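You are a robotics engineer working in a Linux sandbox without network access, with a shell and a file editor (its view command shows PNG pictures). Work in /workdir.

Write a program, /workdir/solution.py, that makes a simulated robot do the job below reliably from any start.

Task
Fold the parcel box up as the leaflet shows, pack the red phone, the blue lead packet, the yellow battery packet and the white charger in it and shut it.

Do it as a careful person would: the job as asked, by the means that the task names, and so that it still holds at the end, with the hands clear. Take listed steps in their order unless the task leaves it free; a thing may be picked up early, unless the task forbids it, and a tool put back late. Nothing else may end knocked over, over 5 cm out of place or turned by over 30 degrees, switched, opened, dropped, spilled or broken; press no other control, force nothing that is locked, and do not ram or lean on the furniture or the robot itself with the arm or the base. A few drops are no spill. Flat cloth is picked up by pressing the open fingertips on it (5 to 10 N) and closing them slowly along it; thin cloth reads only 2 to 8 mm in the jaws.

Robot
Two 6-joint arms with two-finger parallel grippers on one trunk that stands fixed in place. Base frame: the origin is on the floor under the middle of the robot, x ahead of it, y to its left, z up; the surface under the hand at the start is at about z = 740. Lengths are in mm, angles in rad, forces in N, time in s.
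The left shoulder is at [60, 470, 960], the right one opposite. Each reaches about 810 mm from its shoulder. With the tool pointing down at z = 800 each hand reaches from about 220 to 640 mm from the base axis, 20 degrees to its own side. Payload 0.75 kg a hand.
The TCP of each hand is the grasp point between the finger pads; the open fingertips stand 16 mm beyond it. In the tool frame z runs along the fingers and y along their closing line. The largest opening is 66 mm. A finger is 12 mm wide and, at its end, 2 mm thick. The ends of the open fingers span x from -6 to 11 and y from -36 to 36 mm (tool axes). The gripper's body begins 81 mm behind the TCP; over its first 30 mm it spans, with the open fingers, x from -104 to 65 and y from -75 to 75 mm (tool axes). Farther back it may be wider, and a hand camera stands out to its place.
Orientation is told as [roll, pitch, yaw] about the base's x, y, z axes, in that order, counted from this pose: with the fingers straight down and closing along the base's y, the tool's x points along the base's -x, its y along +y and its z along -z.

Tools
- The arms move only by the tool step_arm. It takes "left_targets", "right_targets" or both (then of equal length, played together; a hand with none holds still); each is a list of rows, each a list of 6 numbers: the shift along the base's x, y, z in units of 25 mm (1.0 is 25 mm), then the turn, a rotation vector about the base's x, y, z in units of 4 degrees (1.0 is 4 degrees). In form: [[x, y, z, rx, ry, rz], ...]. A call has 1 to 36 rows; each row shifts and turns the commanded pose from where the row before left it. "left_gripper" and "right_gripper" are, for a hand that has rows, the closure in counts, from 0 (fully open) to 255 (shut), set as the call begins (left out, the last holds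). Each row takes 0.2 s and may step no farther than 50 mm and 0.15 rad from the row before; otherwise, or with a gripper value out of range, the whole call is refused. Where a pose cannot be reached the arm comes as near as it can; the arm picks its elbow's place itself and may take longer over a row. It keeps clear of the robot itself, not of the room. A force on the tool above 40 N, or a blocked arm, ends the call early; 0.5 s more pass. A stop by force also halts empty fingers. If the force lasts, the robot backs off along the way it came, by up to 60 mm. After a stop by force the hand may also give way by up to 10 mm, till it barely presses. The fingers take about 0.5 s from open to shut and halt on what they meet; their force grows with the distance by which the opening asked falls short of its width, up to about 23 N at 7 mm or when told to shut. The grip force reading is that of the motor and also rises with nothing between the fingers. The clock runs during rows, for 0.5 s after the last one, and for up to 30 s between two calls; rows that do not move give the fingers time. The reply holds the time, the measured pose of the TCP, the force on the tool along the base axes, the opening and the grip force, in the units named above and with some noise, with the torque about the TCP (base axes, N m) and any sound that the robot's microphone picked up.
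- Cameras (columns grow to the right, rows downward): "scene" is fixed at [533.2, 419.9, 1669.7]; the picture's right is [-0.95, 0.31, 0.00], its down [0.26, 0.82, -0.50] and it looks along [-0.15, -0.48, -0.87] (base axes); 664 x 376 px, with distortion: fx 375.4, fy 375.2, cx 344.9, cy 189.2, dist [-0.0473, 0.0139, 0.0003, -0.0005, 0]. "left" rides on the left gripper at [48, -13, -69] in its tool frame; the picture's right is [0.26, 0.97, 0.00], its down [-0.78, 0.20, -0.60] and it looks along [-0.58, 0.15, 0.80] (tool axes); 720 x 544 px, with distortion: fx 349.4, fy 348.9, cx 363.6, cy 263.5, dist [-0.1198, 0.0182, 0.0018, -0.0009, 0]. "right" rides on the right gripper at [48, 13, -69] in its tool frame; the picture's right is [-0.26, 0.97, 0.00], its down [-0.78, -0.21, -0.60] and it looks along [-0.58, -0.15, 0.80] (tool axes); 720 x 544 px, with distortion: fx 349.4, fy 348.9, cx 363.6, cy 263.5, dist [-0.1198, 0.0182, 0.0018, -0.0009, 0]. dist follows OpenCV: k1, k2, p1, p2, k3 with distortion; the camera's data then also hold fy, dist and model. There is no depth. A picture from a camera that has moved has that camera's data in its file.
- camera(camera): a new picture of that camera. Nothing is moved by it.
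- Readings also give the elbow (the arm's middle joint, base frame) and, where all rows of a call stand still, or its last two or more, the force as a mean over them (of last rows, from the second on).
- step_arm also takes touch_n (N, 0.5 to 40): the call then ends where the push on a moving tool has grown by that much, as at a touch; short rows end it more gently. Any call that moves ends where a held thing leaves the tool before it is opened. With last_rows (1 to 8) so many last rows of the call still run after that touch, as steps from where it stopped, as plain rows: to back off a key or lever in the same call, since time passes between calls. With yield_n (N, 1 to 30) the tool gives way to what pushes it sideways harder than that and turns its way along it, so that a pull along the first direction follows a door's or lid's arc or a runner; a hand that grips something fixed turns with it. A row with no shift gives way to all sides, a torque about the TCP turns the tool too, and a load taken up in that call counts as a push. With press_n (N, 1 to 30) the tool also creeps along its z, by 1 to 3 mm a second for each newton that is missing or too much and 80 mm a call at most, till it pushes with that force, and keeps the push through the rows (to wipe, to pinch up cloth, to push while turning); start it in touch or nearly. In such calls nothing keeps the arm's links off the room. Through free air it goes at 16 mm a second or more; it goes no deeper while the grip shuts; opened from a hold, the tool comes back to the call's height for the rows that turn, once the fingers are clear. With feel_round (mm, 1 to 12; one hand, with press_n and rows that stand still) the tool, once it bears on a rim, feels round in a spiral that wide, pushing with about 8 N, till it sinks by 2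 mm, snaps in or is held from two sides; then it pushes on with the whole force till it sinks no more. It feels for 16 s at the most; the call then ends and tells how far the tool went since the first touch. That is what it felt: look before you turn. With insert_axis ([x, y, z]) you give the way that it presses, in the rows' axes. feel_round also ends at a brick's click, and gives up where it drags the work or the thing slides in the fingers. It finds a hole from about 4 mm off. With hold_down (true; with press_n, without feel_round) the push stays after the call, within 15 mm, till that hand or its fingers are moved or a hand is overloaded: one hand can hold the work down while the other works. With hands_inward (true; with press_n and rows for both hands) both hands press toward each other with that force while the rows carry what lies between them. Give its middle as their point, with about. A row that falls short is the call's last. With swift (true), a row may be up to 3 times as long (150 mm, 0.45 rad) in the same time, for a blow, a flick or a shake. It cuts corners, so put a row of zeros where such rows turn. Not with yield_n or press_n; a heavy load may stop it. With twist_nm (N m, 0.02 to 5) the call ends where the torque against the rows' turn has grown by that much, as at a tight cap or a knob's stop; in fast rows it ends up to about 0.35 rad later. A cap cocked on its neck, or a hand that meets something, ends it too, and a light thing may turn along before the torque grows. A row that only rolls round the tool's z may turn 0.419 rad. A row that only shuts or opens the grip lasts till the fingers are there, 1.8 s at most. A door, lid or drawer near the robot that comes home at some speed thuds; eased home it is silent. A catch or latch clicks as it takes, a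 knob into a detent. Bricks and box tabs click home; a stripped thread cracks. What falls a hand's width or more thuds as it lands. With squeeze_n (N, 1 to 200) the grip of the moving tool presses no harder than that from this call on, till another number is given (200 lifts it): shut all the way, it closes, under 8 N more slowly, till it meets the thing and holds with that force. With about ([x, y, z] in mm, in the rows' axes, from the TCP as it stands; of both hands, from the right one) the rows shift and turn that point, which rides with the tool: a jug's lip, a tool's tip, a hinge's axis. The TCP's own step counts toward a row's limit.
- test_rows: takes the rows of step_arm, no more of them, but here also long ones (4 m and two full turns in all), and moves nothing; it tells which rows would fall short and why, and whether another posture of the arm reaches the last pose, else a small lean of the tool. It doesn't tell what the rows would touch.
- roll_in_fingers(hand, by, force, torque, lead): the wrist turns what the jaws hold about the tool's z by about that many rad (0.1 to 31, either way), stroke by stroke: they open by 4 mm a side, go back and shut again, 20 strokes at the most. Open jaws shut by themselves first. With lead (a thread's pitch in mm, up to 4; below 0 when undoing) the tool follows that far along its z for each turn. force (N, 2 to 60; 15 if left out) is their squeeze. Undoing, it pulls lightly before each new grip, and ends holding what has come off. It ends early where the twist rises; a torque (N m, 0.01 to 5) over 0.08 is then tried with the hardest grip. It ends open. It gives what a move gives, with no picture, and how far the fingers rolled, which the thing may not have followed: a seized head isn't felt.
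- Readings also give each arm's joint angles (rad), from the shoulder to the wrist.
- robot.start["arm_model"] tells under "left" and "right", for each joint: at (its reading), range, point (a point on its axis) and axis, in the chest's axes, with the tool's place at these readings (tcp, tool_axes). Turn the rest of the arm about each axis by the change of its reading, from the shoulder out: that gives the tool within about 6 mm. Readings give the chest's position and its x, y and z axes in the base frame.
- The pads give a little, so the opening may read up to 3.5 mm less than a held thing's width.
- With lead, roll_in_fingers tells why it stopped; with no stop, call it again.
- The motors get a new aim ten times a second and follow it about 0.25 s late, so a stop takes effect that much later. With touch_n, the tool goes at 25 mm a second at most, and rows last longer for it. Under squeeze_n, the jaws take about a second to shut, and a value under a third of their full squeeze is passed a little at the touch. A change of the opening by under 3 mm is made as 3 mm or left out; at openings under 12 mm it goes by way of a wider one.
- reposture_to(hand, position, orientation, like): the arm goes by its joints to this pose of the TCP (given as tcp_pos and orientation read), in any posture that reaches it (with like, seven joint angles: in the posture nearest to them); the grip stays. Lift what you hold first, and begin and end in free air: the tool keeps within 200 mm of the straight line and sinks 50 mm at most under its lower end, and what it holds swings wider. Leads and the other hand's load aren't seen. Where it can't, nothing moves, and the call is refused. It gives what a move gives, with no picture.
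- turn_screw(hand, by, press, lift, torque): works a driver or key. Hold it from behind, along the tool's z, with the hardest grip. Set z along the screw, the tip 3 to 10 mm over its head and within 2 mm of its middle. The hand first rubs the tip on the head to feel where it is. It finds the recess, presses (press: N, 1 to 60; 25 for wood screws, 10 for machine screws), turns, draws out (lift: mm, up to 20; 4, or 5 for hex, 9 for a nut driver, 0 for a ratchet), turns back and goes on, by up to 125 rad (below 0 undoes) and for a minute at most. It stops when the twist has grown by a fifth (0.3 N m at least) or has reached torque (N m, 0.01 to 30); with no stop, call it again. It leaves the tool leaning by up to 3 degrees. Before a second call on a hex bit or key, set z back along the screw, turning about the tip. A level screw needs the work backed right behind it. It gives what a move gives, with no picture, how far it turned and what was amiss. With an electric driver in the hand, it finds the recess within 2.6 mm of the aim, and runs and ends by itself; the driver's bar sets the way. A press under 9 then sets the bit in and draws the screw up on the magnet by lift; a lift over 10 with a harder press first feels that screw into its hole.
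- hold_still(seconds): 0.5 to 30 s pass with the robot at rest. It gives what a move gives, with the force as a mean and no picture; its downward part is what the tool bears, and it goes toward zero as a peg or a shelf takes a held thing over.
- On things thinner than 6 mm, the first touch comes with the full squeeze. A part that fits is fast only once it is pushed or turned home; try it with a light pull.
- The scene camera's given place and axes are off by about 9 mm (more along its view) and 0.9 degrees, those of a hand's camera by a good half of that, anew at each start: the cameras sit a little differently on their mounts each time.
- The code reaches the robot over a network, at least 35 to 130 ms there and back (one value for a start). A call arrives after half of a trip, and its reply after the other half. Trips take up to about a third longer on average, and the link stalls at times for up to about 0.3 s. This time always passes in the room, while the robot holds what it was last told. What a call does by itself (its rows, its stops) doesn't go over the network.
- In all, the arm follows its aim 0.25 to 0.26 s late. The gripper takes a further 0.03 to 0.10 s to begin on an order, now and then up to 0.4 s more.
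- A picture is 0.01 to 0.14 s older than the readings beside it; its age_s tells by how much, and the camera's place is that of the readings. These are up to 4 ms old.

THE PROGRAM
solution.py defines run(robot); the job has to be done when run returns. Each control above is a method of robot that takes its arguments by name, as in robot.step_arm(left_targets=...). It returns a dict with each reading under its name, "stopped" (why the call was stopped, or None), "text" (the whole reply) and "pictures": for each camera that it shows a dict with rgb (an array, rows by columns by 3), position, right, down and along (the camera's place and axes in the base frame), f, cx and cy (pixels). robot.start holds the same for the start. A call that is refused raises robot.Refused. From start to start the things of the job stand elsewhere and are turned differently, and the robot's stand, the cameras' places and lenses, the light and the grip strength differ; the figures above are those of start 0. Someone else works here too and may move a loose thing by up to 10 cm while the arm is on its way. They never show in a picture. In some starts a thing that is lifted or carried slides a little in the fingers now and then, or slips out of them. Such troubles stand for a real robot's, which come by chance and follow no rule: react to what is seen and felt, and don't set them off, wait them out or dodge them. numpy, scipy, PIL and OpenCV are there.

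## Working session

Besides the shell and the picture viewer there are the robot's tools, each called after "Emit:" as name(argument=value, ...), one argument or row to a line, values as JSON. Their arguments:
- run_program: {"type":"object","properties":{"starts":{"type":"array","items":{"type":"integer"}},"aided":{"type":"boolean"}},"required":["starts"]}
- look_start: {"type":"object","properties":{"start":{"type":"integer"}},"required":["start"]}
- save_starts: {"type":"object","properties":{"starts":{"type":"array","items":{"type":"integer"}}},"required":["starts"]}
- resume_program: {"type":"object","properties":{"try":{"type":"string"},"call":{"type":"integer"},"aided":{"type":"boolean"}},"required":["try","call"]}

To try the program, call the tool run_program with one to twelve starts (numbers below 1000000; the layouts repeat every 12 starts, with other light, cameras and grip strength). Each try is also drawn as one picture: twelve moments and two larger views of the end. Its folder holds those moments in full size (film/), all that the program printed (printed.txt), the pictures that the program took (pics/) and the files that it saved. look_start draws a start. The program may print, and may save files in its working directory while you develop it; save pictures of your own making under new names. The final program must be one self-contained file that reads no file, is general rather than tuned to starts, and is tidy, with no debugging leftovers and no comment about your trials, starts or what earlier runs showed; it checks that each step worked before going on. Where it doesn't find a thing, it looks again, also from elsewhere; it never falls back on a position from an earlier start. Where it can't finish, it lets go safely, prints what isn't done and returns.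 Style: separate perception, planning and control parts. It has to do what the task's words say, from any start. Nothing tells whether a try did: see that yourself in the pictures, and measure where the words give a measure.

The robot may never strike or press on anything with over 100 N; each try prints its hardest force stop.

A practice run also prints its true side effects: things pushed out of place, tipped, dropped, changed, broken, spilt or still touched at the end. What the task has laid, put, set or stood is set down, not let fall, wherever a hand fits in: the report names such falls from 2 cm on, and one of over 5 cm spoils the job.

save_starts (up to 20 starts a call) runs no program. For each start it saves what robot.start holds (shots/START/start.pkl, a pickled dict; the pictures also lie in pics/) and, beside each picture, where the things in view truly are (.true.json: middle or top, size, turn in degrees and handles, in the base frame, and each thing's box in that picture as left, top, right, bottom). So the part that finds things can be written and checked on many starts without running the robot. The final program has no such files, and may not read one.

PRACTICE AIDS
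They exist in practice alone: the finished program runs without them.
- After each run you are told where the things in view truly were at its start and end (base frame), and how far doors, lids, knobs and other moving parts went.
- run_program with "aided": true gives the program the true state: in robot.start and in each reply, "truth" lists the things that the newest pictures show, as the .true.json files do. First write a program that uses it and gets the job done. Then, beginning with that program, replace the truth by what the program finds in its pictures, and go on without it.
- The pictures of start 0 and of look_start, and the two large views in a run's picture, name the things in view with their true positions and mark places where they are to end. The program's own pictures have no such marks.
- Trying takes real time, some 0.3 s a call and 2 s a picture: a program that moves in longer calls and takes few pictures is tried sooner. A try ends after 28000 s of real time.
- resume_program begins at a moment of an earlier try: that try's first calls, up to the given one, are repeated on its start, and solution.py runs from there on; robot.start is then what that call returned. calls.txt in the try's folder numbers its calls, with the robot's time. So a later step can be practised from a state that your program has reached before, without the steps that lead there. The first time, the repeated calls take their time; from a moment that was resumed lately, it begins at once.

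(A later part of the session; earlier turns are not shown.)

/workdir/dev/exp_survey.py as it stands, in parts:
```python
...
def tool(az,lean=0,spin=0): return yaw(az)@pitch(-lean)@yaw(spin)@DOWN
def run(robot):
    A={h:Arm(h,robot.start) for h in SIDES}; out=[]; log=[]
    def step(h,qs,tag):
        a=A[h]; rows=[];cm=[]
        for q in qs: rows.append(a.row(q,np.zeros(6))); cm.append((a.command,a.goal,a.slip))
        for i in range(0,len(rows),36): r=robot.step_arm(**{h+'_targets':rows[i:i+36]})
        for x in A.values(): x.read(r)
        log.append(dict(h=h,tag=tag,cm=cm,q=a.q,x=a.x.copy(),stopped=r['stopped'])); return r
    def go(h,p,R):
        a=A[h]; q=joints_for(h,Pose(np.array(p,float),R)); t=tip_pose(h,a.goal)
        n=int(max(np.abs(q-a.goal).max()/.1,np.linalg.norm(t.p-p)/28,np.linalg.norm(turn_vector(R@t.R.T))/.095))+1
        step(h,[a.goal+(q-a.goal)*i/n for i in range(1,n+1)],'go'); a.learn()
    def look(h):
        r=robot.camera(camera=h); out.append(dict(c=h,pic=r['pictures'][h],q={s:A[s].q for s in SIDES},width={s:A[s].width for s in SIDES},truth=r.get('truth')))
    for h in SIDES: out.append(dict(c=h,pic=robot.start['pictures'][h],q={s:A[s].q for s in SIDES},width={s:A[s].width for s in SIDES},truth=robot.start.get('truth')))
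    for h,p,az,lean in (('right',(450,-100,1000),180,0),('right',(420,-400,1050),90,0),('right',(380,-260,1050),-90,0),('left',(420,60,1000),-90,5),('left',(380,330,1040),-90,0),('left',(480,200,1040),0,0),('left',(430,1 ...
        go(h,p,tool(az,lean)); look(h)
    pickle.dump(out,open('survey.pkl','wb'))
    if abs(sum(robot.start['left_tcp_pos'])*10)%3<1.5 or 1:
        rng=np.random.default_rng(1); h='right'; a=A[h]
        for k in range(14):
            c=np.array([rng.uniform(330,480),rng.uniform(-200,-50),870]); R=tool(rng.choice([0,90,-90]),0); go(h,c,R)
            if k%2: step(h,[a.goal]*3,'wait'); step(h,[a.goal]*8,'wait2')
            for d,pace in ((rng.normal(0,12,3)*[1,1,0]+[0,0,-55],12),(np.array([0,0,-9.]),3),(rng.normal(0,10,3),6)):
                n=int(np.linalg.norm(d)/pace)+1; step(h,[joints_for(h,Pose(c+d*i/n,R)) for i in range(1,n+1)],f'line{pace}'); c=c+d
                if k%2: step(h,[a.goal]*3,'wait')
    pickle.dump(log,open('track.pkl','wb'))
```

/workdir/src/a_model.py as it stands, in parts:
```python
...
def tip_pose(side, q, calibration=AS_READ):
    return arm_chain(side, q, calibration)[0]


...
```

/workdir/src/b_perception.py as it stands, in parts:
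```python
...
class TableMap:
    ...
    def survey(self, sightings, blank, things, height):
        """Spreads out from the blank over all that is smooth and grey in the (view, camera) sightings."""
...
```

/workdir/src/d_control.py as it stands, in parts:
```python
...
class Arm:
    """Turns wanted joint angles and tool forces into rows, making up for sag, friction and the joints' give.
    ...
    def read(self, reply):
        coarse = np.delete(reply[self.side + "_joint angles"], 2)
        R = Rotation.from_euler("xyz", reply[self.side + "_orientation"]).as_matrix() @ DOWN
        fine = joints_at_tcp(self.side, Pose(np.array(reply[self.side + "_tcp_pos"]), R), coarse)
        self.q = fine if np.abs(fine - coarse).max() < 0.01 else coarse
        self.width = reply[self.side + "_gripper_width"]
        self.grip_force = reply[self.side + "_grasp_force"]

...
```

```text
truly, at the end (base frame, mm): parcel box middle [348.0, -112.0, 741.0], turned -169.0 degrees; red phone middle [316.0, 163.0, 748.0], turned -101.0 degrees; parcel box inside top [348.0, -114.0, 743.0], turned -169.0 degrees; blue lead packet middle [278.0, 288.0, 750.0], turned 45.0 degrees; yellow battery packet middle [455.0, 115.0, 748.0], turned 37.0 degrees; white charger middle [397.0, 389.0, 752.0], turned -83.0 degrees; parcel box front wall middle [327.0, -5.0, 741.0], turned to -0.0 degrees (shut 90.0, open 0.0); parcel box left side middle [475.0, -88.0, 741.0], turned to 0.0 degrees (shut 90.0, open 0.0); parcel box wall top middle [321.0, 25.0, 741.0], turned to -0.0 degrees (shut 90.0, open 0.0); parcel box back wall middle [368.0, -220.0, 741.0], turned to -0.0 degrees (shut 90.0, open 0.0); parcel box left front ear middle [454.0, 18.0, 741.0], turned to -0.0 degrees (shut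 90.0, open 0.0); parcel box inner wall middle [316.0, 55.0, 741.0], turned to -0.0 degrees (shut 90.0, open 0.0); parcel box right side middle [221.0, -137.0, 741.0], turned to 0.0 degrees (shut 90.0, open 0.0); parcel box left back ear middle [495.0, -194.0, 741.0], turned to 0.0 degrees (shut 90.0, open 0.0); parcel box right front ear middle [201.0, -31.0, 741.0], turned to -0.0 degrees (shut 90.0, open 0.0); parcel box right back ear middle [241.0, -242.0, 741.0], turned to 0.0 degrees (shut 90.0, open 0.0)
truly, parts that move: parcel box right side turns from 90 (shut) to 0 (open) degrees: 0 at the start, 0 to 0 on the way, 0 at the end; parcel box front wall turns from 90 (shut) to 0 (open) degrees: -0 at the start, -0 to -0 on the way, -0 at the end; parcel box right front ear turns from 90 (shut) to 0 (open) degrees: -0 at the start, -0 to -0 on the way, -0 at the end; parcel box wall top turns from 90 (shut) to 0 (open) degrees: -0 at the start, -0 to -0 on the way, -0 at the end; parcel box inner wall turns from 90 (shut) to 0 (open) degrees: -0 at the start, -0 to -0 on the way, -0 at the end; parcel box right back ear turns from 90 (shut) to 0 (open) degrees: 0 at the start, 0 to 0 on the way, 0 at the end; parcel box back wall turns from 90 (shut) to 0 (open) degrees: -0 at the start, -0 to -0 on the way, -0 at the end; parcel box left side turns from 90 (shut) to 0 (open) degrees: 0 at the start, 0 to 0 on the way, 0 at the end
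Traceback (most recent call last):
  File "solution.py", line 29, in run
    pickle.dump(log,open('track.pkl','wb'))
    ~~~~~~~~~~~^^^^^^^^^^^^^^^^^^^^^^^^^^^^
_pickle.PicklingError: Can't pickle <class '<run_path>.Pose'>: import of module '<run_path>' failed

start 6: the program crashed; ended at 193 s after 105 calls; force stops 0; side effects: none; picture: runs/051_start6/film.png
truly, at the start (base frame, mm): parcel box middle [346.0, -171.0, 741.0], turned -177.0 degrees; red phone middle [323.0, 135.0, 748.0], turned -68.0 degrees; parcel box inside top [346.0, -172.0, 743.0], turned -177.0 degrees; blue lead packet middle [306.0, 265.0, 750.0], turned 157.0 degrees; yellow battery packet middle [513.0, 137.0, 748.0], turned -102.0 degrees; white charger middle [434.0, 358.0, 752.0], turned -176.0 degrees; parcel box front wall middle [341.0, -61.0, 741.0], turned to -0.0 degrees (shut 90.0, open 0.0); parcel box wall top middle [339.0, -31.0, 741.0], turned to -0.0 degrees (shut 90.0, open 0.0); parcel box right front ear middle [212.0, -69.0, 741.0], turned to -0.0 degrees (shut 90.0, open 0.0); parcel box inner wall middle [338.0, 0.0, 741.0], turned to -0.0 degrees (shut 90.0, open 0.0); parcel box right side middle [217.0, -177.0, 741.0], turned to 0.0 degrees (shut 90.0, open 0.0); parcel box left front ear middle [470.0, -57.0, 741.0], turned to -0.0 degrees (shut 90.0, open 0.0); parcel box left side middle [475.0, -164.0, 741.0], turned to 0.0 degrees (shut 90.0, open 0.0); parcel box back wall middle [351.0, -280.0, 741.0], turned to -0.0 degrees (shut 90.0, open 0.0); parcel box right back ear middle [222.0, -284.0, 741.0], turned to 0.0 degrees (shut 90.0, open 0.0); parcel box left back ear middle [480.0, -272.0, 741.0], turned to 0.0 degrees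 (shut 90.0, open 0.0)
truly, at the end (base frame, mm): parcel box middle [346.0, -171.0, 741.0], turned -177.0 degrees; red phone middle [323.0, 135.0, 748.0], turned -68.0 degrees; parcel box inside top [346.0, -172.0, 743.0], turned -177.0 degrees; blue lead packet middle [306.0, 265.0, 750.0], turned 157.0 degrees; yellow battery packet middle [513.0, 137.0, 748.0], turned -102.0 degrees; white charger middle [434.0, 358.0, 752.0], turned -176.0 degrees; parcel box front wall middle [341.0, -61.0, 741.0], turned to -0.0 degrees (shut 90.0, open 0.0); parcel box wall top middle [339.0, -31.0, 741.0], turned to -0.0 degrees (shut 90.0, open 0.0); parcel box inner wall middle [338.0, 0.0, 741.0], turned to -0.0 degrees (shut 90.0, open 0.0); parcel box left front ear middle [470.0, -57.0, 741.0], turned to -0.0 degrees (shut 90.0, open 0.0); parcel box left side middle [475.0, -164.0, 741.0], turned to 0.0 degrees (shut 90.0, open 0.0); parcel box right front ear middle [212.0, -69.0, 741.0], turned to -0.0 degrees (shut 90.0, open 0.0); parcel box right side middle [217.0, -177.0, 741.0], turned to 0.0 degrees (shut 90.0, open 0.0); parcel box back wall middle [351.0, -280.0, 741.0], turned to -0.0 degrees (shut 90.0, open 0.0); parcel box left back ear middle [480.0, -272.0, 741.0], turned to 0.0 degrees (shut 90.0, open 0.0); parcel box right back ear middle [222.0, -284.0, 741.0], turned to 0.0 degrees (shut 90.0, open 0.0)
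truly, parts that move: parcel box front wall turns from 90 (shut) to 0 (open) degrees: -0 at the start, -0 to -0 on the way, -0 at the end; parcel box wall top turns from 90 (shut) to 0 (open) degrees: -0 at the start, -0 to -0 on the way, -0 at the end; parcel box right front ear turns from 90 (shut) to 0 (open) degrees: -0 at the start, -0 to -0 on the way, -0 at the end; parcel box inner wall turns from 90 (shut) to 0 (open) degrees: -0 at the start, -0 to -0 on the way, -0 at the end; parcel box right side turns from 90 (shut) to 0 (open) degrees: 0 at the start, 0 to 0 on the way, 0 at the end; parcel box left front ear turns from 90 (shut) to 0 (open) degrees: -0 at the start, -0 to -0 on the way, -0 at the end; parcel box left side turns from 90 (shut) to 0 (open) degrees: 0 at the start, 0 to 0 on the way, 0 at the end; parcel box back wall turns from 90 (shut) to 0 (open) degrees: -0 at the start, -0 to -0 on the way, -0 at the end
Traceback (most recent call last):
  File "solution.py", line 29, in run
    pickle.dump(log,open('track.pkl','wb'))
    ~~~~~~~~~~~^^^^^^^^^^^^^^^^^^^^^^^^^^^^
_pickle.PicklingError: Can't pickle <class '<run_path>.Pose'>: import of module '<run_path>' failed

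start 7: the program crashed; ended at 195 s after 105 calls; force stops 0; side effects: none; picture: runs/051_start7/film.png
truly, at the start (base frame, mm): parcel box middle [374.0, -13.0, 741.0], turned -173.0 degrees; red phone middle [289.0, 369.0, 748.0], turned -99.0 degrees; parcel box inside top [375.0, -14.0, 743.0], turned -173.0 degrees; blue lead packet middle [414.0, 263.0, 750.0], turned 144.0 degrees; yellow battery packet middle [570.0, 366.0, 748.0], turned 21.0 degrees; white charger middle [302.0, 276.0, 752.0], turned 53.0 degrees; parcel box right side middle [246.0, -28.0, 741.0], turned to 0.0 degrees (shut 90.0, open 0.0); parcel box right front ear middle [233.0, 79.0, 741.0], turned to -0.0 degrees (shut 90.0, open 0.0); parcel box front wall middle [361.0, 96.0, 741.0], turned to -0.0 degrees (shut 90.0, open 0.0); parcel box wall top middle [358.0, 127.0, 741.0], turned to -0.0 degrees (shut 90.0, open 0.0); parcel box right back ear middle [259.0, -135.0, 741.0], turned to 0.0 degrees (shut 90.0, open 0.0); parcel box inner wall middle [354.0, 157.0, 741.0], turned to -0.0 degrees (shut 90.0, open 0.0); parcel box back wall middle [387.0, -121.0, 741.0], turned to -0.0 degrees (shut 90.0, open 0.0); parcel box left side middle [503.0, 3.0, 741.0], turned to 0.0 degrees (shut 90.0, open 0.0); parcel box left front ear middle [490.0, 110.0, 741.0], turned to -0.0 degrees (shut 90.0, open 0.0); parcel box right lid wing middle [283.0, -242.0, 741.0], turned to 0.0 degrees (shut 90.0, open 0.0)
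truly, at the end (base frame, mm): parcel box middle [374.0, -13.0, 741.0], turned -173.0 degrees; red phone middle [289.0, 369.0, 748.0], turned -99.0 degrees; parcel box inside top [375.0, -14.0, 743.0], turned -173.0 degrees; blue lead packet middle [414.0, 263.0, 750.0], turned 144.0 degrees; yellow battery packet middle [570.0, 366.0, 748.0], turned 21.0 degrees; white charger middle [302.0, 276.0, 752.0], turned 53.0 degrees; parcel box back wall middle [387.0, -121.0, 741.0], turned to -0.0 degrees (shut 90.0, open 0.0); parcel box right back ear middle [259.0, -135.0, 741.0], turned to 0.0 degrees (shut 90.0, open 0.0); parcel box right side middle [246.0, -28.0, 741.0], turned to 0.0 degrees (shut 90.0, open 0.0); parcel box lid middle [400.0, -224.0, 741.0], turned to 0.0 degrees (shut 90.0, open 0.0); parcel box left back ear middle [515.0, -104.0, 741.0], turned to 0.0 degrees (shut 90.0, open 0.0); parcel box left side middle [503.0, 3.0, 741.0], turned to 0.0 degrees (shut 90.0, open 0.0); parcel box front wall middle [361.0, 96.0, 741.0], turned to -0.0 degrees (shut 90.0, open 0.0); parcel box right lid wing middle [283.0, -242.0, 741.0], turned to 0.0 degrees (shut 90.0, open 0.0); parcel box left lid wing middle [518.0, -214.0, 741.0], turned to 0.0 degrees (shut 90.0, open 0.0); parcel box wall top middle [358.0, 127.0, 741.0], turned to -0.0 degrees (shut 90.0, open 0.0)
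truly, parts that move: parcel box right side turns from 90 (shut) to 0 (open) degrees: 0 at the start, 0 to 0 on the way, 0 at the end; parcel box right front ear turns from 90 (shut) to 0 (open) degrees: -0 at the start, -0 to -0 on the way, -0 at the end; parcel box front wall turns from 90 (shut) to 0 (open) degrees: -0 at the start, -0 to -0 on the way, -0 at the end; parcel box wall top turns from 90 (shut) to 0 (open) degrees: -0 at the start, -0 to -0 on the way, -0 at the end; parcel box right back ear turns from 90 (shut) to 0 (open) degrees: 0 at the start, 0 to 0 on the way, 0 at the end; parcel box inner wall turns from 90 (shut) to 0 (open) degrees: -0 at the start, -0 to -0 on the way, -0 at the end; parcel box back wall turns from 90 (shut) to 0 (open) degrees: -0 at the start, -0 to -0 on the way, -0 at the end; parcel box left side turns from 90 (shut) to 0 (open) degrees: 0 at the start, 0 to 0 on the way, 0 at the end
Traceback (most recent call last):
  File "solution.py", line 29, in run
    pickle.dump(log,open('track.pkl','wb'))
    ~~~~~~~~~~~^^^^^^^^^^^^^^^^^^^^^^^^^^^^
_pickle.PicklingError: Can't pickle <class '<run_path>.Pose'>: import of module '<run_path>' failed

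start 8: the program crashed; ended at 194 s after 105 calls; force stops 0; side effects: none; picture: runs/051_start8/film.png
truly, at the start (base frame, mm): parcel box middle [379.0, -165.0, 741.0], turned 166.0 degrees; red phone middle [420.0, 102.0, 748.0], turned -102.0 degrees; parcel box inside top [379.0, -167.0, 743.0], turned 166.0 degrees; blue lead packet middle [426.0, 278.0, 750.0], turned 21.0 degrees; yellow battery packet middle [565.0, 122.0, 748.0], turned -43.0 degrees; white charger middle [275.0, 238.0, 752.0], turned -142.0 degrees; parcel box right front ear middle [279.0, -30.0, 741.0], turned to -0.0 degrees (shut 90.0, open 0.0); parcel box right side middle [254.0, -135.0, 741.0], turned to 0.0 degrees (shut 90.0, open 0.0); parcel box front wall middle [405.0, -59.0, 741.0], turned to -0.0 degrees (shut 90.0, open 0.0); parcel box wall top middle [412.0, -29.0, 741.0], turned to -0.0 degrees (shut 90.0, open 0.0); parcel box inner wall middle [419.0, 1.0, 741.0], turned to -0.0 degrees (shut 90.0, open 0.0); parcel box right back ear middle [229.0, -239.0, 741.0], turned to 0.0 degrees (shut 90.0, open 0.0); parcel box back wall middle [354.0, -271.0, 741.0], turned to -0.0 degrees (shut 90.0, open 0.0); parcel box left front ear middle [530.0, -91.0, 741.0], turned to -0.0 degrees (shut 90.0, open 0.0); parcel box left side middle [505.0, -195.0, 741.0], turned to 0.0 degrees (shut 90.0, open 0.0); parcel box right lid wing middle [214.0, -348.0, 741.0], turned to 0.0 degrees (shut 90.0, open 0.0)
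truly, at the end (base frame, mm): parcel box middle [379.0, -165.0, 741.0], turned 166.0 degrees; red phone middle [420.0, 102.0, 748.0], turned -102.0 degrees; parcel box inside top [379.0, -167.0, 743.0], turned 166.0 degrees; blue lead packet middle [426.0, 278.0, 750.0], turned 21.0 degrees; yellow battery packet middle [565.0, 122.0, 748.0], turned -43.0 degrees; white charger middle [275.0, 238.0, 752.0], turned -142.0 degrees; parcel box front wall middle [405.0, -59.0, 741.0], turned to -0.0 degrees (shut 90.0, open 0.0); parcel box wall top middle [412.0, -29.0, 741.0], turned to -0.0 degrees (shut 90.0, open 0.0); parcel box inner wall middle [419.0, 1.0, 741.0], turned to -0.0 degrees (shut 90.0, open 0.0); parcel box right front ear middle [279.0, -30.0, 741.0], turned to -0.0 degrees (shut 90.0, open 0.0); parcel box right side middle [254.0, -135.0, 741.0], turned to 0.0 degrees (shut 90.0, open 0.0); parcel box left front ear middle [530.0, -91.0, 741.0], turned to -0.0 degrees (shut 90.0, open 0.0); parcel box left side middle [505.0, -195.0, 741.0], turned to 0.0 degrees (shut 90.0, open 0.0); parcel box back wall middle [354.0, -271.0, 741.0], turned to -0.0 degrees (shut 90.0, open 0.0); parcel box right back ear middle [229.0, -239.0, 741.0], turned to 0.0 degrees (shut 90.0, open 0.0); parcel box left back ear middle [480.0, -300.0, 741.0], turned to 0.0 degrees (shut 90.0, open 0.0)
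truly, parts that move: parcel box right front ear turns from 90 (shut) to 0 (open) degrees: -0 at the start, -0 to -0 on the way, -0 at the end; parcel box right side turns from 90 (shut) to 0 (open) degrees: 0 at the start, 0 to 0 on the way, 0 at the end; parcel box front wall turns from 90 (shut) to 0 (open) degrees: -0 at the start, -0 to -0 on the way, -0 at the end; parcel box wall top turns from 90 (shut) to 0 (open) degrees: -0 at the start, -0 to -0 on the way, -0 at the end; parcel box inner wall turns from 90 (shut) to 0 (open) degrees: -0 at the start, -0 to -0 on the way, -0 at the end; parcel box right back ear turns from 90 (shut) to 0 (open) degrees: 0 at the start, 0 to 0 on the way, 0 at the end; parcel box back wall turns from 90 (shut) to 0 (open) degrees: -0 at the start, -0 to -0 on the way, -0 at the end; parcel box left front ear turns from 90 (shut) to 0 (open) degrees: -0 at the start, -0 to -0 on the way, -0 at the end
Traceback (most recent call last):
  File "solution.py", line 29, in run
    pickle.dump(log,open('track.pkl','wb'))
    ~~~~~~~~~~~^^^^^^^^^^^^^^^^^^^^^^^^^^^^
_pickle.PicklingError: Can't pickle <class '<run_path>.Pose'>: import of module '<run_path>' failed

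start 9: the program crashed; ended at 196 s after 105 calls; force stops 0; side effects: none; picture: runs/051_start9/film.png
truly, at the start (base frame, mm): parcel box middle [432.0, -58.0, 741.0], turned 178.0 degrees; red phone middle [352.0, 243.0, 748.0], turned -120.0 degrees; parcel box inside top [432.0, -60.0, 743.0], turned 178.0 degrees; blue lead packet middle [475.0, 364.0, 750.0], turned 57.0 degrees; yellow battery packet middle [589.0, 261.0, 748.0], turned 152.0 degrees; white charger middle [463.0, 276.0, 752.0], turned 46.0 degrees; parcel box right side middle [303.0, -53.0, 741.0], turned to 0.0 degrees (shut 90.0, open 0.0); parcel box right front ear middle [307.0, 55.0, 741.0], turned to -0.0 degrees (shut 90.0, open 0.0); parcel box right back ear middle [298.0, -160.0, 741.0], turned to 0.0 degrees (shut 90.0, open 0.0); parcel box front wall middle [436.0, 51.0, 741.0], turned to -0.0 degrees (shut 90.0, open 0.0); parcel box wall top middle [437.0, 82.0, 741.0], turned to -0.0 degrees (shut 90.0, open 0.0); parcel box inner wall middle [438.0, 112.0, 741.0], turned to -0.0 degrees (shut 90.0, open 0.0); parcel box back wall middle [427.0, -167.0, 741.0], turned to -0.0 degrees (shut 90.0, open 0.0); parcel box right lid wing middle [305.0, -270.0, 741.0], turned to 0.0 degrees (shut 90.0, open 0.0); parcel box left side middle [561.0, -63.0, 741.0], turned to 0.0 degrees (shut 90.0, open 0.0); parcel box left front ear middle [565.0, 44.0, 741.0], turned to -0.0 degrees (shut 90.0, open 0.0)
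truly, at the end (base frame, mm): parcel box middle [432.0, -58.0, 741.0], turned 178.0 degrees; red phone middle [352.0, 243.0, 748.0], turned -120.0 degrees; parcel box inside top [432.0, -60.0, 743.0], turned 178.0 degrees; blue lead packet middle [475.0, 364.0, 750.0], turned 57.0 degrees; yellow battery packet middle [589.0, 261.0, 748.0], turned 152.0 degrees; white charger middle [463.0, 276.0, 752.0], turned 46.0 degrees; parcel box right side middle [303.0, -53.0, 741.0], turned to 0.0 degrees (shut 90.0, open 0.0); parcel box back wall middle [427.0, -167.0, 741.0], turned to -0.0 degrees (shut 90.0, open 0.0); parcel box right back ear middle [298.0, -160.0, 741.0], turned to 0.0 degrees (shut 90.0, open 0.0); parcel box front wall middle [436.0, 51.0, 741.0], turned to -0.0 degrees (shut 90.0, open 0.0); parcel box right front ear middle [307.0, 55.0, 741.0], turned to -0.0 degrees (shut 90.0, open 0.0); parcel box wall top middle [437.0, 82.0, 741.0], turned to -0.0 degrees (shut 90.0, open 0.0); parcel box left side middle [561.0, -63.0, 741.0], turned to 0.0 degrees (shut 90.0, open 0.0); parcel box inner wall middle [438.0, 112.0, 741.0], turned to -0.0 degrees (shut 90.0, open 0.0); parcel box lid middle [423.0, -271.0, 741.0], turned to 0.0 degrees (shut 90.0, open 0.0); parcel box right lid wing middle [305.0, -270.0, 741.0], turned to 0.0 degrees (shut 90.0, open 0.0)
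truly, parts that move: parcel box right side turns from 90 (shut) to 0 (open) degrees: 0 at the start, 0 to 0 on the way, 0 at the end; parcel box right front ear turns from 90 (shut) to 0 (open) degrees: -0 at the start, -0 to -0 on the way, -0 at the end; parcel box right back ear turns from 90 (shut) to 0 (open) degrees: 0 at the start, 0 to 0 on the way, 0 at the end; parcel box front wall turns from 90 (shut) to 0 (open) degrees: -0 at the start, -0 to -0 on the way, -0 at the end; parcel box wall top turns from 90 (shut) to 0 (open) degrees: -0 at the start, -0 to -0 on the way, -0 at the end; parcel box inner wall turns from 90 (shut) to 0 (open) degrees: -0 at the start, -0 to -0 on the way, -0 at the end; parcel box back wall turns from 90 (shut) to 0 (open) degrees: -0 at the start, -0 to -0 on the way, -0 at the end; parcel box right lid wing turns from 90 (shut) to 0 (open) degrees: 0 at the start, 0 to 0 on the way, 0 at the end
Traceback (most recent call last):
  File "solution.py", line 29, in run
    pickle.dump(log,open('track.pkl','wb'))
    ~~~~~~~~~~~^^^^^^^^^^^^^^^^^^^^^^^^^^^^
_pickle.PicklingError: Can't pickle <class '<run_path>.Pose'>: import of module '<run_path>' failed

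start 10: the program crashed; ended at 192 s after 105 calls; force stops 0; side effects: none; picture: runs/051_start10/film.png
truly, at the start (base frame, mm): parcel box middle [449.0, -155.0, 741.0], turned -150.0 degrees; red phone middle [376.0, 125.0, 748.0], turned -96.0 degrees; parcel box inside top [450.0, -157.0, 743.0], turned -150.0 degrees; blue lead packet middle [428.0, 242.0, 750.0], turned -59.0 degrees; yellow battery packet middle [541.0, 215.0, 748.0], turned 153.0 degrees; white charger middle [325.0, 251.0, 752.0], turned -58.0 degrees; parcel box front wall middle [394.0, -61.0, 741.0], turned to -0.0 degrees (shut 90.0, open 0.0); parcel box wall top middle [379.0, -34.0, 741.0], turned to -0.0 degrees (shut 90.0, open 0.0); parcel box inner wall middle [364.0, -8.0, 741.0], turned to -0.0 degrees (shut 90.0, open 0.0); parcel box right front ear middle [283.0, -126.0, 741.0], turned to -0.0 degrees (shut 90.0, open 0.0); parcel box right side middle [337.0, -220.0, 741.0], turned to 0.0 degrees (shut 90.0, open 0.0); parcel box left front ear middle [507.0, 2.0, 741.0], turned to -0.0 degrees (shut 90.0, open 0.0); parcel box left side middle [561.0, -91.0, 741.0], turned to 0.0 degrees (shut 90.0, open 0.0); parcel box back wall middle [503.0, -250.0, 741.0], turned to -0.0 degrees (shut 90.0, open 0.0); parcel box right back ear middle [391.0, -313.0, 741.0], turned to 0.0 degrees (shut 90.0, open 0.0); parcel box left back ear middle [614.0, -184.0, 741.0], turned to 0.0 degrees (shut 90.0, open 0.0)
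truly, at the end (base frame, mm): parcel box middle [449.0, -155.0, 741.0], turned -150.0 degrees; red phone middle [376.0, 125.0, 748.0], turned -96.0 degrees; parcel box inside top [450.0, -157.0, 743.0], turned -150.0 degrees; blue lead packet middle [428.0, 242.0, 750.0], turned -59.0 degrees; yellow battery packet middle [541.0, 215.0, 748.0], turned 153.0 degrees; white charger middle [325.0, 251.0, 752.0], turned -58.0 degrees; parcel box front wall middle [394.0, -61.0, 741.0], turned to -0.0 degrees (shut 90.0, open 0.0); parcel box wall top middle [379.0, -34.0, 741.0], turned to -0.0 degrees (shut 90.0, open 0.0); parcel box inner wall middle [364.0, -8.0, 741.0], turned to -0.0 degrees (shut 90.0, open 0.0); parcel box right front ear middle [283.0, -126.0, 741.0], turned to -0.0 degrees (shut 90.0, open 0.0); parcel box right side middle [337.0, -220.0, 741.0], turned to 0.0 degrees (shut 90.0, open 0.0); parcel box left front ear middle [507.0, 2.0, 741.0], turned to -0.0 degrees (shut 90.0, open 0.0); parcel box left side middle [561.0, -91.0, 741.0], turned to 0.0 degrees (shut 90.0, open 0.0); parcel box back wall middle [503.0, -250.0, 741.0], turned to -0.0 degrees (shut 90.0, open 0.0); parcel box right back ear middle [391.0, -313.0, 741.0], turned to 0.0 degrees (shut 90.0, open 0.0); parcel box left back ear middle [614.0, -184.0, 741.0], turned to 0.0 degrees (shut 90.0, open 0.0)
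truly, parts that move: parcel box front wall turns from 90 (shut) to 0 (open) degrees: -0 at the start, -0 to -0 on the way, -0 at the end; parcel box wall top turns from 90 (shut) to 0 (open) degrees: -0 at the start, -0 to -0 on the way, -0 at the end; parcel box inner wall turns from 90 (shut) to 0 (open) degrees: -0 at the start, -0 to -0 on the way, -0 at the end; parcel box right front ear turns from 90 (shut) to 0 (open) degrees: -0 at the start, -0 to -0 on the way, -0 at the end; parcel box right side turns from 90 (shut) to 0 (open) degrees: 0 at the start, 0 to 0 on the way, 0 at the end; parcel box left front ear turns from 90 (shut) to 0 (open) degrees: -0 at the start, -0 to -0 on the way, -0 at the end; parcel box left side turns from 90 (shut) to 0 (open) degrees: 0 at the start, 0 to 0 on the way, 0 at the end; parcel box back wall turns from 90 (shut) to 0 (open) degrees: -0 at the start, -0 to -0 on the way, -0 at the end
Traceback (most recent call last):
  File "solution.py", line 29, in run
    pickle.dump(log,open('track.pkl','wb'))
    ~~~~~~~~~~~^^^^^^^^^^^^^^^^^^^^^^^^^^^^
_pickle.PicklingError: Can't pickle <class '<run_path>.Pose'>: import of module '<run_path>' failed

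start 11: the program crashed; ended at 197 s after 105 calls; force stops 0; side effects: none; picture: runs/051_start11/film.png
truly, at the start (base frame, mm): parcel box middle [431.0, -116.0, 741.0], turned 178.0 degrees; red phone middle [404.0, 221.0, 748.0], turned 88.0 degrees; parcel box inside top [430.0, -118.0, 743.0], turned 178.0 degrees; blue lead packet middle [607.0, 268.0, 750.0], turned 153.0 degrees; yellow battery packet middle [577.0, 161.0, 748.0], turned 170.0 degrees; white charger middle [546.0, 387.0, 752.0], turned -101.0 degrees; parcel box right side middle [301.0, -111.0, 741.0], turned to 0.0 degrees (shut 90.0, open 0.0); parcel box right front ear middle [305.0, -4.0, 741.0], turned to -0.0 degrees (shut 90.0, open 0.0); parcel box right back ear middle [298.0, -219.0, 741.0], turned to 0.0 degrees (shut 90.0, open 0.0); parcel box front wall middle [434.0, -7.0, 741.0], turned to -0.0 degrees (shut 90.0, open 0.0); parcel box wall top middle [436.0, 24.0, 741.0], turned to -0.0 degrees (shut 90.0, open 0.0); parcel box inner wall middle [437.0, 54.0, 741.0], turned to -0.0 degrees (shut 90.0, open 0.0); parcel box back wall middle [427.0, -225.0, 741.0], turned to -0.0 degrees (shut 90.0, open 0.0); parcel box right lid wing middle [305.0, -328.0, 741.0], turned to 0.0 degrees (shut 90.0, open 0.0); parcel box left side middle [560.0, -121.0, 741.0], turned to 0.0 degrees (shut 90.0, open 0.0); parcel box left front ear middle [563.0, -13.0, 741.0], turned to -0.0 degrees (shut 90.0, open 0.0)
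truly, at the end (base frame, mm): parcel box middle [431.0, -116.0, 741.0], turned 178.0 degrees; red phone middle [404.0, 221.0, 748.0], turned 88.0 degrees; parcel box inside top [430.0, -118.0, 743.0], turned 178.0 degrees; blue lead packet middle [607.0, 268.0, 750.0], turned 153.0 degrees; yellow battery packet middle [577.0, 161.0, 748.0], turned 170.0 degrees; white charger middle [546.0, 387.0, 752.0], turned -101.0 degrees; parcel box right side middle [301.0, -111.0, 741.0], turned to 0.0 degrees (shut 90.0, open 0.0); parcel box front wall middle [434.0, -7.0, 741.0], turned to -0.0 degrees (shut 90.0, open 0.0); parcel box right front ear middle [305.0, -4.0, 741.0], turned to -0.0 degrees (shut 90.0, open 0.0); parcel box wall top middle [436.0, 24.0, 741.0], turned to -0.0 degrees (shut 90.0, open 0.0); parcel box back wall middle [427.0, -225.0, 741.0], turned to -0.0 degrees (shut 90.0, open 0.0); parcel box right back ear middle [298.0, -219.0, 741.0], turned to 0.0 degrees (shut 90.0, open 0.0); parcel box inner wall middle [437.0, 54.0, 741.0], turned to -0.0 degrees (shut 90.0, open 0.0); parcel box left side middle [560.0, -121.0, 741.0], turned to 0.0 degrees (shut 90.0, open 0.0); parcel box left front ear middle [563.0, -13.0, 741.0], turned to -0.0 degrees (shut 90.0, open 0.0); parcel box left back ear middle [556.0, -228.0, 741.0], turned to 0.0 degrees (shut 90.0, open 0.0)
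truly, parts that move: parcel box right side turns from 90 (shut) to 0 (open) degrees: 0 at the start, 0 to 0 on the way, 0 at the end; parcel box right front ear turns from 90 (shut) to 0 (open) degrees: -0 at the start, -0 to -0 on the way, -0 at the end; parcel box right back ear turns from 90 (shut) to 0 (open) degrees: 0 at the start, 0 to 0 on the way, 0 at the end; parcel box front wall turns from 90 (shut) to 0 (open) degrees: -0 at the start, -0 to -0 on the way, -0 at the end; parcel box wall top turns from 90 (shut) to 0 (open) degrees: -0 at the start, -0 to -0 on the way, -0 at the end; parcel box inner wall turns from 90 (shut) to 0 (open) degrees: -0 at the start, -0 to -0 on the way, -0 at the end; parcel box back wall turns from 90 (shut) to 0 (open) degrees: -0 at the start, -0 to -0 on the way, -0 at the end; parcel box right lid wing turns from 90 (shut) to 0 (open) degrees: 0 at the start, 0 to 0 on the way, 0 at the end
Traceback (most recent call last):
  File "solution.py", line 29, in run
    pickle.dump(log,open('track.pkl','wb'))
    ~~~~~~~~~~~^^^^^^^^^^^^^^^^^^^^^^^^^^^^
_pickle.PicklingError: Can't pickle <class '<run_path>.Pose'>: import of module '<run_path>' failed
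```

```bash
ls /workdir/runs | tail -13
```

```text
050_start9
051_start0
051_start1
051_start10
051_start11
051_start2
051_start3
051_start4
051_start5
051_start6
051_start7
051_start8
051_start9
```

```bash
cd /workdir; ls -la runs/051_start0 | head -20
python - <<'EOF'
import pickle
S=pickle.load(open('/workdir/runs/051_start0/survey.pkl','rb')); print(len(S),[e['c'] for e in S]); print({t['name'] for e in S for t in e['truth']}); print([t for t in S[3]['truth']][:3])
EOF
```

```text
total 11700
drwxr-xr-x  4 agent agent     4096 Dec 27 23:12 .
drwxr-xr-x 64 agent agent     4096 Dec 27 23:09 ..
-rw-r--r--  1 agent agent     2033 Jan  1  1970 calls.txt
drwxr-xr-x  2 agent agent     4096 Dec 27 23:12 film
-rw-r--r--  1 agent agent  1340489 Jan  1  1970 film.png
drwxr-xr-x  2 agent agent     4096 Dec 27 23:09 pics
-rw-r--r--  1 agent agent      478 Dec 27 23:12 printed.txt
-rw-r--r--  1 agent agent     2208 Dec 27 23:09 solution.py
-rw-r--r--  1 agent agent 10605035 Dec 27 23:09 survey.pkl
-rw-r--r--  1 agent agent        0 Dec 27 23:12 track.pkl
9 ['left', 'right', 'right', 'right', 'right', 'left', 'left', 'left', 'left']
{'parcel box wall top', 'parcel box inside', 'parcel box left side', 'box leaflet', 'parcel box left front ear', 'parcel box left lid wing', 'white charger', 'parcel box inner wall', 'parcel box back wall', 'blue lead packet', 'parcel box left back ear', 'parcel box right back ear', 'parcel box right front ear', 'parcel box right side', 'yellow battery packet', 'parcel box front wall', 'parcel box', 'red phone'}
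[{'name': 'parcel box', 'centre': [303.0, -151.0, 741.0], 'size': [203.0, 163.0, 3.0], 'yaw': 115.0, 'tilt': 0, 'foot_top_z': [740.0, 743.0]}, {'name': 'red phone', 'centre': [639.0, 120.0, 748.0], 'size': [49.0, 112.0, 17.0], 'yaw': 115.0, 'tilt': 0, 'foot_top_z': [740.0, 757.0]}, {'name': 'parcel box inside', 'top': [302.0, -152.0, 743.0], 'size': [176.0, 126.0], 'yaw': 115.0}]
```

```bash
cd /workdir; python - <<'EOF'
s=open('dev/exp_survey.py').read()
s=s.replace("cm.append((a.command,a.goal,a.slip))","cm.append((tuple(a.command),a.goal,a.slip))").replace("go(h,p,tool(az,lean)); look(h)","go(h,p,tool(az,lean))").replace("    pickle.dump(out,open('survey.pkl','wb'))\n","").replace("range(14)","range(24)")
open('solution.py','w').write(s)
EOF
```

```text
(no output)
```

Emit:
run_program(
  starts=[1,8],
  aided=true,
)

```text
start 1: the program ran to its end; ended at 325 s after 163 calls; force stops 0; side effects: none; picture: runs/052_start1/film.png
truly, at the start (base frame, mm): parcel box middle [444.0, -53.0, 741.0], turned -171.0 degrees; red phone middle [352.0, 239.0, 748.0], turned -94.0 degrees; parcel box inside top [444.0, -55.0, 743.0], turned -171.0 degrees; blue lead packet middle [389.0, 374.0, 750.0], turned 129.0 degrees; yellow battery packet middle [508.0, 243.0, 748.0], turned 152.0 degrees; white charger middle [536.0, 360.0, 752.0], turned 126.0 degrees; parcel box right side middle [316.0, -74.0, 741.0], turned to 0.0 degrees (shut 90.0, open 0.0); parcel box right front ear middle [299.0, 32.0, 741.0], turned to -0.0 degrees (shut 90.0, open 0.0); parcel box right back ear middle [334.0, -181.0, 741.0], turned to 0.0 degrees (shut 90.0, open 0.0); parcel box front wall middle [426.0, 54.0, 741.0], turned to -0.0 degrees (shut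 90.0, open 0.0); parcel box back wall middle [462.0, -161.0, 741.0], turned to -0.0 degrees (shut 90.0, open 0.0); parcel box wall top middle [421.0, 85.0, 741.0], turned to -0.0 degrees (shut 90.0, open 0.0); parcel box inner wall middle [416.0, 115.0, 741.0], turned to -0.0 degrees (shut 90.0, open 0.0); parcel box left side middle [571.0, -32.0, 741.0], turned to 0.0 degrees (shut 90.0, open 0.0); parcel box right lid wing middle [362.0, -286.0, 741.0], turned to 0.0 degrees (shut 90.0, open 0.0); parcel box lid middle [479.0, -264.0, 741.0], turned to 0.0 degrees (shut 90.0, open 0.0)
truly, at the end (base frame, mm): parcel box middle [444.0, -53.0, 741.0], turned -171.0 degrees; red phone middle [352.0, 239.0, 748.0], turned -94.0 degrees; parcel box inside top [444.0, -55.0, 743.0], turned -171.0 degrees; blue lead packet middle [389.0, 374.0, 750.0], turned 129.0 degrees; yellow battery packet middle [508.0, 243.0, 748.0], turned 152.0 degrees; white charger middle [536.0, 360.0, 752.0], turned 126.0 degrees; parcel box right back ear middle [334.0, -181.0, 741.0], turned to 0.0 degrees (shut 90.0, open 0.0); parcel box right side middle [316.0, -74.0, 741.0], turned to 0.0 degrees (shut 90.0, open 0.0); parcel box back wall middle [462.0, -161.0, 741.0], turned to -0.0 degrees (shut 90.0, open 0.0); parcel box right lid wing middle [362.0, -286.0, 741.0], turned to 0.0 degrees (shut 90.0, open 0.0); parcel box lid middle [479.0, -264.0, 741.0], turned to 0.0 degrees (shut 90.0, open 0.0); parcel box right front ear middle [299.0, 32.0, 741.0], turned to -0.0 degrees (shut 90.0, open 0.0); parcel box front wall middle [426.0, 54.0, 741.0], turned to -0.0 degrees (shut 90.0, open 0.0); parcel box left back ear middle [589.0, -139.0, 741.0], turned to 0.0 degrees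 (shut 90.0, open 0.0); parcel box wall top middle [421.0, 85.0, 741.0], turned to -0.0 degrees (shut 90.0, open 0.0); parcel box left side middle [571.0, -32.0, 741.0], turned to 0.0 degrees (shut 90.0, open 0.0)
truly, parts that move: parcel box right side turns from 90 (shut) to 0 (open) degrees: 0 at the start, 0 to 0 on the way, 0 at the end; parcel box right front ear turns from 90 (shut) to 0 (open) degrees: -0 at the start, -0 to -0 on the way, -0 at the end; parcel box right back ear turns from 90 (shut) to 0 (open) degrees: 0 at the start, 0 to 0 on the way, 0 at the end; parcel box front wall turns from 90 (shut) to 0 (open) degrees: -0 at the start, -0 to -0 on the way, -0 at the end; parcel box back wall turns from 90 (shut) to 0 (open) degrees: -0 at the start, -0 to -0 on the way, -0 at the end; parcel box wall top turns from 90 (shut) to 0 (open) degrees: -0 at the start, -0 to -0 on the way, -0 at the end; parcel box inner wall turns from 90 (shut) to 0 (open) degrees: -0 at the start, -0 to -0 on the way, -0 at the end; parcel box left side turns from 90 (shut) to 0 (open) degrees: 0 at the start, 0 to 0 on the way, 0 at the end

start 8: the program ran to its end; ended at 321 s after 163 calls; force stops 0; side effects: none; picture: runs/052_start8/film.png
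truly, at the start (base frame, mm): parcel box middle [379.0, -165.0, 741.0], turned 166.0 degrees; red phone middle [420.0, 102.0, 748.0], turned -102.0 degrees; parcel box inside top [379.0, -167.0, 743.0], turned 166.0 degrees; blue lead packet middle [426.0, 278.0, 750.0], turned 21.0 degrees; yellow battery packet middle [565.0, 122.0, 748.0], turned -43.0 degrees; white charger middle [275.0, 238.0, 752.0], turned -142.0 degrees; parcel box right front ear middle [279.0, -30.0, 741.0], turned to -0.0 degrees (shut 90.0, open 0.0); parcel box right side middle [254.0, -135.0, 741.0], turned to 0.0 degrees (shut 90.0, open 0.0); parcel box front wall middle [405.0, -59.0, 741.0], turned to -0.0 degrees (shut 90.0, open 0.0); parcel box wall top middle [412.0, -29.0, 741.0], turned to -0.0 degrees (shut 90.0, open 0.0); parcel box inner wall middle [419.0, 1.0, 741.0], turned to -0.0 degrees (shut 90.0, open 0.0); parcel box right back ear middle [229.0, -239.0, 741.0], turned to 0.0 degrees (shut 90.0, open 0.0); parcel box back wall middle [354.0, -271.0, 741.0], turned to -0.0 degrees (shut 90.0, open 0.0); parcel box left front ear middle [530.0, -91.0, 741.0], turned to -0.0 degrees (shut 90.0, open 0.0); parcel box left side middle [505.0, -195.0, 741.0], turned to 0.0 degrees (shut 90.0, open 0.0); parcel box right lid wing middle [214.0, -348.0, 741.0], turned to 0.0 degrees (shut 90.0, open 0.0)
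truly, at the end (base frame, mm): parcel box middle [379.0, -165.0, 741.0], turned 166.0 degrees; red phone middle [420.0, 102.0, 748.0], turned -102.0 degrees; parcel box inside top [379.0, -167.0, 743.0], turned 166.0 degrees; blue lead packet middle [426.0, 278.0, 750.0], turned 21.0 degrees; yellow battery packet middle [565.0, 122.0, 748.0], turned -43.0 degrees; white charger middle [275.0, 238.0, 752.0], turned -142.0 degrees; parcel box right side middle [254.0, -135.0, 741.0], turned to 0.0 degrees (shut 90.0, open 0.0); parcel box front wall middle [405.0, -59.0, 741.0], turned to -0.0 degrees (shut 90.0, open 0.0); parcel box wall top middle [412.0, -29.0, 741.0], turned to -0.0 degrees (shut 90.0, open 0.0); parcel box back wall middle [354.0, -271.0, 741.0], turned to -0.0 degrees (shut 90.0, open 0.0); parcel box right front ear middle [279.0, -30.0, 741.0], turned to -0.0 degrees (shut 90.0, open 0.0); parcel box right back ear middle [229.0, -239.0, 741.0], turned to 0.0 degrees (shut 90.0, open 0.0); parcel box inner wall middle [419.0, 1.0, 741.0], turned to -0.0 degrees (shut 90.0, open 0.0); parcel box left side middle [505.0, -195.0, 741.0], turned to 0.0 degrees (shut 90.0, open 0.0); parcel box left front ear middle [530.0, -91.0, 741.0], turned to -0.0 degrees (shut 90.0, open 0.0); parcel box left back ear middle [480.0, -300.0, 741.0], turned to 0.0 degrees (shut 90.0, open 0.0)
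truly, parts that move: parcel box right front ear turns from 90 (shut) to 0 (open) degrees: -0 at the start, -0 to -0 on the way, -0 at the end; parcel box right side turns from 90 (shut) to 0 (open) degrees: 0 at the start, 0 to 0 on the way, 0 at the end; parcel box front wall turns from 90 (shut) to 0 (open) degrees: -0 at the start, -0 to -0 on the way, -0 at the end; parcel box wall top turns from 90 (shut) to 0 (open) degrees: -0 at the start, -0 to -0 on the way, -0 at the end; parcel box inner wall turns from 90 (shut) to 0 (open) degrees: -0 at the start, -0 to -0 on the way, -0 at the end; parcel box right back ear turns from 90 (shut) to 0 (open) degrees: 0 at the start, 0 to 0 on the way, 0 at the end; parcel box back wall turns from 90 (shut) to 0 (open) degrees: -0 at the start, -0 to -0 on the way, -0 at the end; parcel box left front ear turns from 90 (shut) to 0 (open) degrees: -0 at the start, -0 to -0 on the way, -0 at the end
```

```bash
cd /workdir; cat > w/k3.py <<'EOF'
exec(open('/workdir/dev/lib.py').read())
for s in (1,8):
    L=pickle.load(open(f'runs/052_start{s}/track.pkl','rb'))[7:]; h='right'; by={}; last=''
    for i,e in enumerate(L):
        cmd,goal,slip=e['cm'][-1]; tag=e['tag'] if 'wait' not in e['tag'] else last+'+'+e['tag']
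        if 'wait' not in e['tag']: last=e['tag']
        by.setdefault(tag,[]).append(np.r_[(e['q']-goal)*1e3,tip_pose(h,e['q']).p-tip_pose(h,goal).p,(e['q']-goal)*1e3*np.sign(slip),(e['q']-L[i-1]['q'])*1e3])
    for t,v in by.items():
        v=np.array(v); print(s,t.ljust(12),'rms q',np.sqrt((v[:,:6]**2).mean(0)),'p mean',v[:,6:9].mean(0),'sd',v[:,6:9].std(0),'over',v[:,9:15].mean(0),*(('creep',np.abs(v[:,15:]).mean(0)) if 'wait' in t else ()))
    print(L[-1]['x'][6:]*1e3,L[-1]['x'][:3])
for e in L[20:34]: print(e['tag'].ljust(7),(e['q']-e['cm'][-1][1])*1e3,e['cm'][-1][2],(e['cm'][-1][1]-e['cm'][max(-2,-len(e['cm']))][1])*1e3)
EOF
python w/k3.py
```

```text
1 go           rms q [2.  5.4 7.1 2.6 6.3 4. ] p mean [-0.3 -0.7  1.1] sd [0.7 0.8 1.2] over [ 0.7 -0.4 -0.8  1.3  1.9 -0.5]
1 line12       rms q [2.  4.9 5.5 2.2 5.1 4.2] p mean [-0.5 -0.8  1.3] sd [0.7 0.8 0.8] over [ 0.2 -4.   2.8  0.8 -2.   0.7]
1 line3        rms q [2.  4.7 5.2 2.  4.9 4.2] p mean [-0.4 -0.7  1.3] sd [0.6 0.7 0.6] over [ 1.  -4.3  3.   0.7 -1.5  1.4]
1 line6        rms q [1.9 4.6 5.6 2.4 5.  4.8] p mean [-0.7 -1.   0.6] sd [0.8 0.8 1.2] over [-0.1 -2.4  0.2  1.4  0.2  0.6]
1 go+wait      rms q [2.  5.9 7.3 2.1 6.7 4.2] p mean [-0.8 -0.9  1.5] sd [1.  0.8 0.8] over [1.7 2.8 2.7 1.4 3.7 1.5] creep [0.8 2.2 3.6 0.7 2.5 2.7]
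1 go+wait2     rms q [2.2 6.6 7.9 2.1 7.  4.5] p mean [-0.8 -0.8  1.7] sd [1.3 0.9 1.1] over [1.9 3.6 3.7 1.2 3.8 1.6] creep [0.2 0.8 1.  0.4 0.5 0.3]
1 line12+wait  rms q [1.9 3.9 6.4 2.2 5.5 3.4] p mean [-0.8 -0.7  0.5] sd [0.7 0.9 1. ] over [ 0.4 -2.8  4.3  0.9 -1.4 -0. ] creep [0.6 1.3 0.9 0.6 1.1 0.7]
1 line3+wait   rms q [1.9 4.1 5.5 2.1 5.1 3.7] p mean [-0.7 -0.7  0.8] sd [0.5 0.7 0.8] over [ 1.  -3.4  3.6  0.6 -1.1  0.3] creep [0.4 0.5 1.3 1.  1.3 1.1]
1 line6+wait   rms q [1.6 3.7 6.2 2.5 5.2 4.6] p mean [-0.8 -1.   0.6] sd [0.9 0.8 1.1] over [ 0.6 -1.5  3.2  1.3  1.5  2.4] creep [0.7 1.1 1.6 0.3 1.2 0.8]
[ 2.5 18.2  7.7  2.1  3.2  4.1] [-1.9  0.2 -1.3]
8 go           rms q [2.  3.4 6.3 2.7 6.4 4.1] p mean [-0.1  0.4  1. ] sd [1.  0.5 1.2] over [ 0.  -1.3 -0.1  1.3  3.8 -0.4]
8 line12       rms q [2.  4.8 4.4 1.9 7.9 3.4] p mean [-0.5  0.2  2.4] sd [0.7 0.9 1. ] over [ 0.7 -3.8 -1.9  0.8 -6.2  1.6]
8 line3        rms q [2.  4.7 4.7 1.9 7.1 4. ] p mean [-0.4  0.3  2.3] sd [0.8 0.7 1.1] over [ 1.2 -3.8 -1.2  0.9 -5.   2.3]
8 line6        rms q [1.8 5.1 6.1 2.2 7.2 3.4] p mean [-0.7 -0.1  1. ] sd [0.8 1.  1.8] over [ 0.3 -3.1 -2.2  1.  -1.3  0.1]
8 go+wait      rms q [2.2 2.1 5.1 2.7 6.4 3.5] p mean [-0.3  0.3  1.1] sd [0.8 0.6 1.1] over [1.5 0.3 1.3 1.3 3.5 2.1] creep [0.9 2.5 3.2 0.8 2.4 3.3]
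8 go+wait2     rms q [2.3 2.4 6.8 2.9 7.5 3.5] p mean [-0.3  0.2  1.4] sd [1.  0.7 1.3] over [1.8 1.4 3.1 1.6 4.2 2.1] creep [0.4 1.1 1.9 0.2 1.2 0.5]
8 line12+wait  rms q [2.2 2.8 3.8 2.  8.7 3.3] p mean [-0.8  0.1  1.6] sd [0.5 0.9 0.9] over [ 1.  -1.9 -1.8  0.7 -6.9  1.3] creep [0.4 1.  1.4 0.5 1.5 0.5]
8 line3+wait   rms q [2.1 2.9 3.4 1.9 8.1 3.5] p mean [-0.8 -0.   1.5] sd [0.6 0.7 1. ] over [ 1.6 -2.4 -1.1  1.  -6.3  1.9] creep [0.3 1.1 1.2 0.6 1.  0.7]
8 line6+wait   rms q [1.8 4.  4.9 2.4 8.2 3. ] p mean [-0.8 -0.1  1.4] sd [0.9 0.9 1.9] over [ 0.6 -2.6  0.9  1.2  0.7 -0.8] creep [0.6 0.6 1.7 0.7 1.4 1. ]
[ 2.3 20.6  8.   2.5  2.   4. ] [-0.4  0.2 -1.3]
line12  [ 4.2  0.7 -6.6 -0.2  8.7  2.3] [ 1.   1.   1.   0.4 -1.   1. ] [  0.1  20.2   5.6   0.  -25.7   0.1]
wait    [ 4.5  1.5 -6.1 -1.9  8.8  3.4] [ 1.   1.   1.   0.4 -1.   1. ] [0. 0. 0. 0. 0. 0.]
line3   [ 3.5 -1.2 -1.7 -0.2  5.7  1.6] [ 1.   1.   1.   0.4 -1.   1. ] [ 0.   3.9  1.6  0.  -5.5  0. ]
wait    [ 3.6 -1.5  0.4 -0.2  3.9  1.7] [ 1.   1.   1.   0.4 -1.   1. ] [0. 0. 0. 0. 0. 0.]
line6   [ 1.2 -2.6  3.5  1.5  0.6 -3.5] [ 1.  -1.   1.   0.4  1.   1. ] [  2.5 -16.3   9.4   0.    6.9   2.5]
wait    [ 2.2 -3.   4.3 -0.2  1.5 -1.8] [ 1.  -1.   1.   0.4  1.   1. ] [0. 0. 0. 0. 0. 0.]
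go      [ 1.6 -4.4  4.9  0.  -0.4 -7.2] [-1.   1.  -1.   0.4  1.   1. ] [ -8.3   1.9 -12.7   0.   10.8  84.1]
line12  [ 2.4 -6.5  5.7  1.9 -0.4  3.7] [ 1.   1.   1.   0.4 -1.   1. ] [  5.5   8.8  25.8   0.  -34.5   5.5]
line3   [ 3.6 -2.   0.9  0.   1.1  5.8] [ 1.   1.   1.   0.4 -1.   1. ] [ 0.   3.8  1.6  0.  -5.4  0. ]
line6   [ 2.7  1.1  0.6  1.4 -0.1  4.1] [ 1.  -1.   1.   0.4 -1.   1. ] [  1.2 -12.7  24.3   0.  -11.5   1.2]
go      [ 2.7  1.4 -6.2  0.5  8.4  2.4] [ 1.   1.  -1.   0.4  1.  -1. ] [  2.7   3.4 -13.1   0.    9.7 -89.7]
wait    [ 2.6  1.7 -6.8  1.3  8.  -0.9] [ 1.   1.  -1.   0.4  1.  -1. ] [0. 0. 0. 0. 0. 0.]
wait2   [ 2.7  2.5 -8.3  1.3  8.7 -0.7] [ 1.   1.  -1.   0.4  1.  -1. ] [0. 0. 0. 0. 0. 0.]
line12  [ 4.  -4.9 -0.1 -1.4  3.5  1.3] [ 0.7  1.   1.   0.4 -1.  -1. ] [ -0.2  15.9   9.4   0.  -25.2  -0.2]
```

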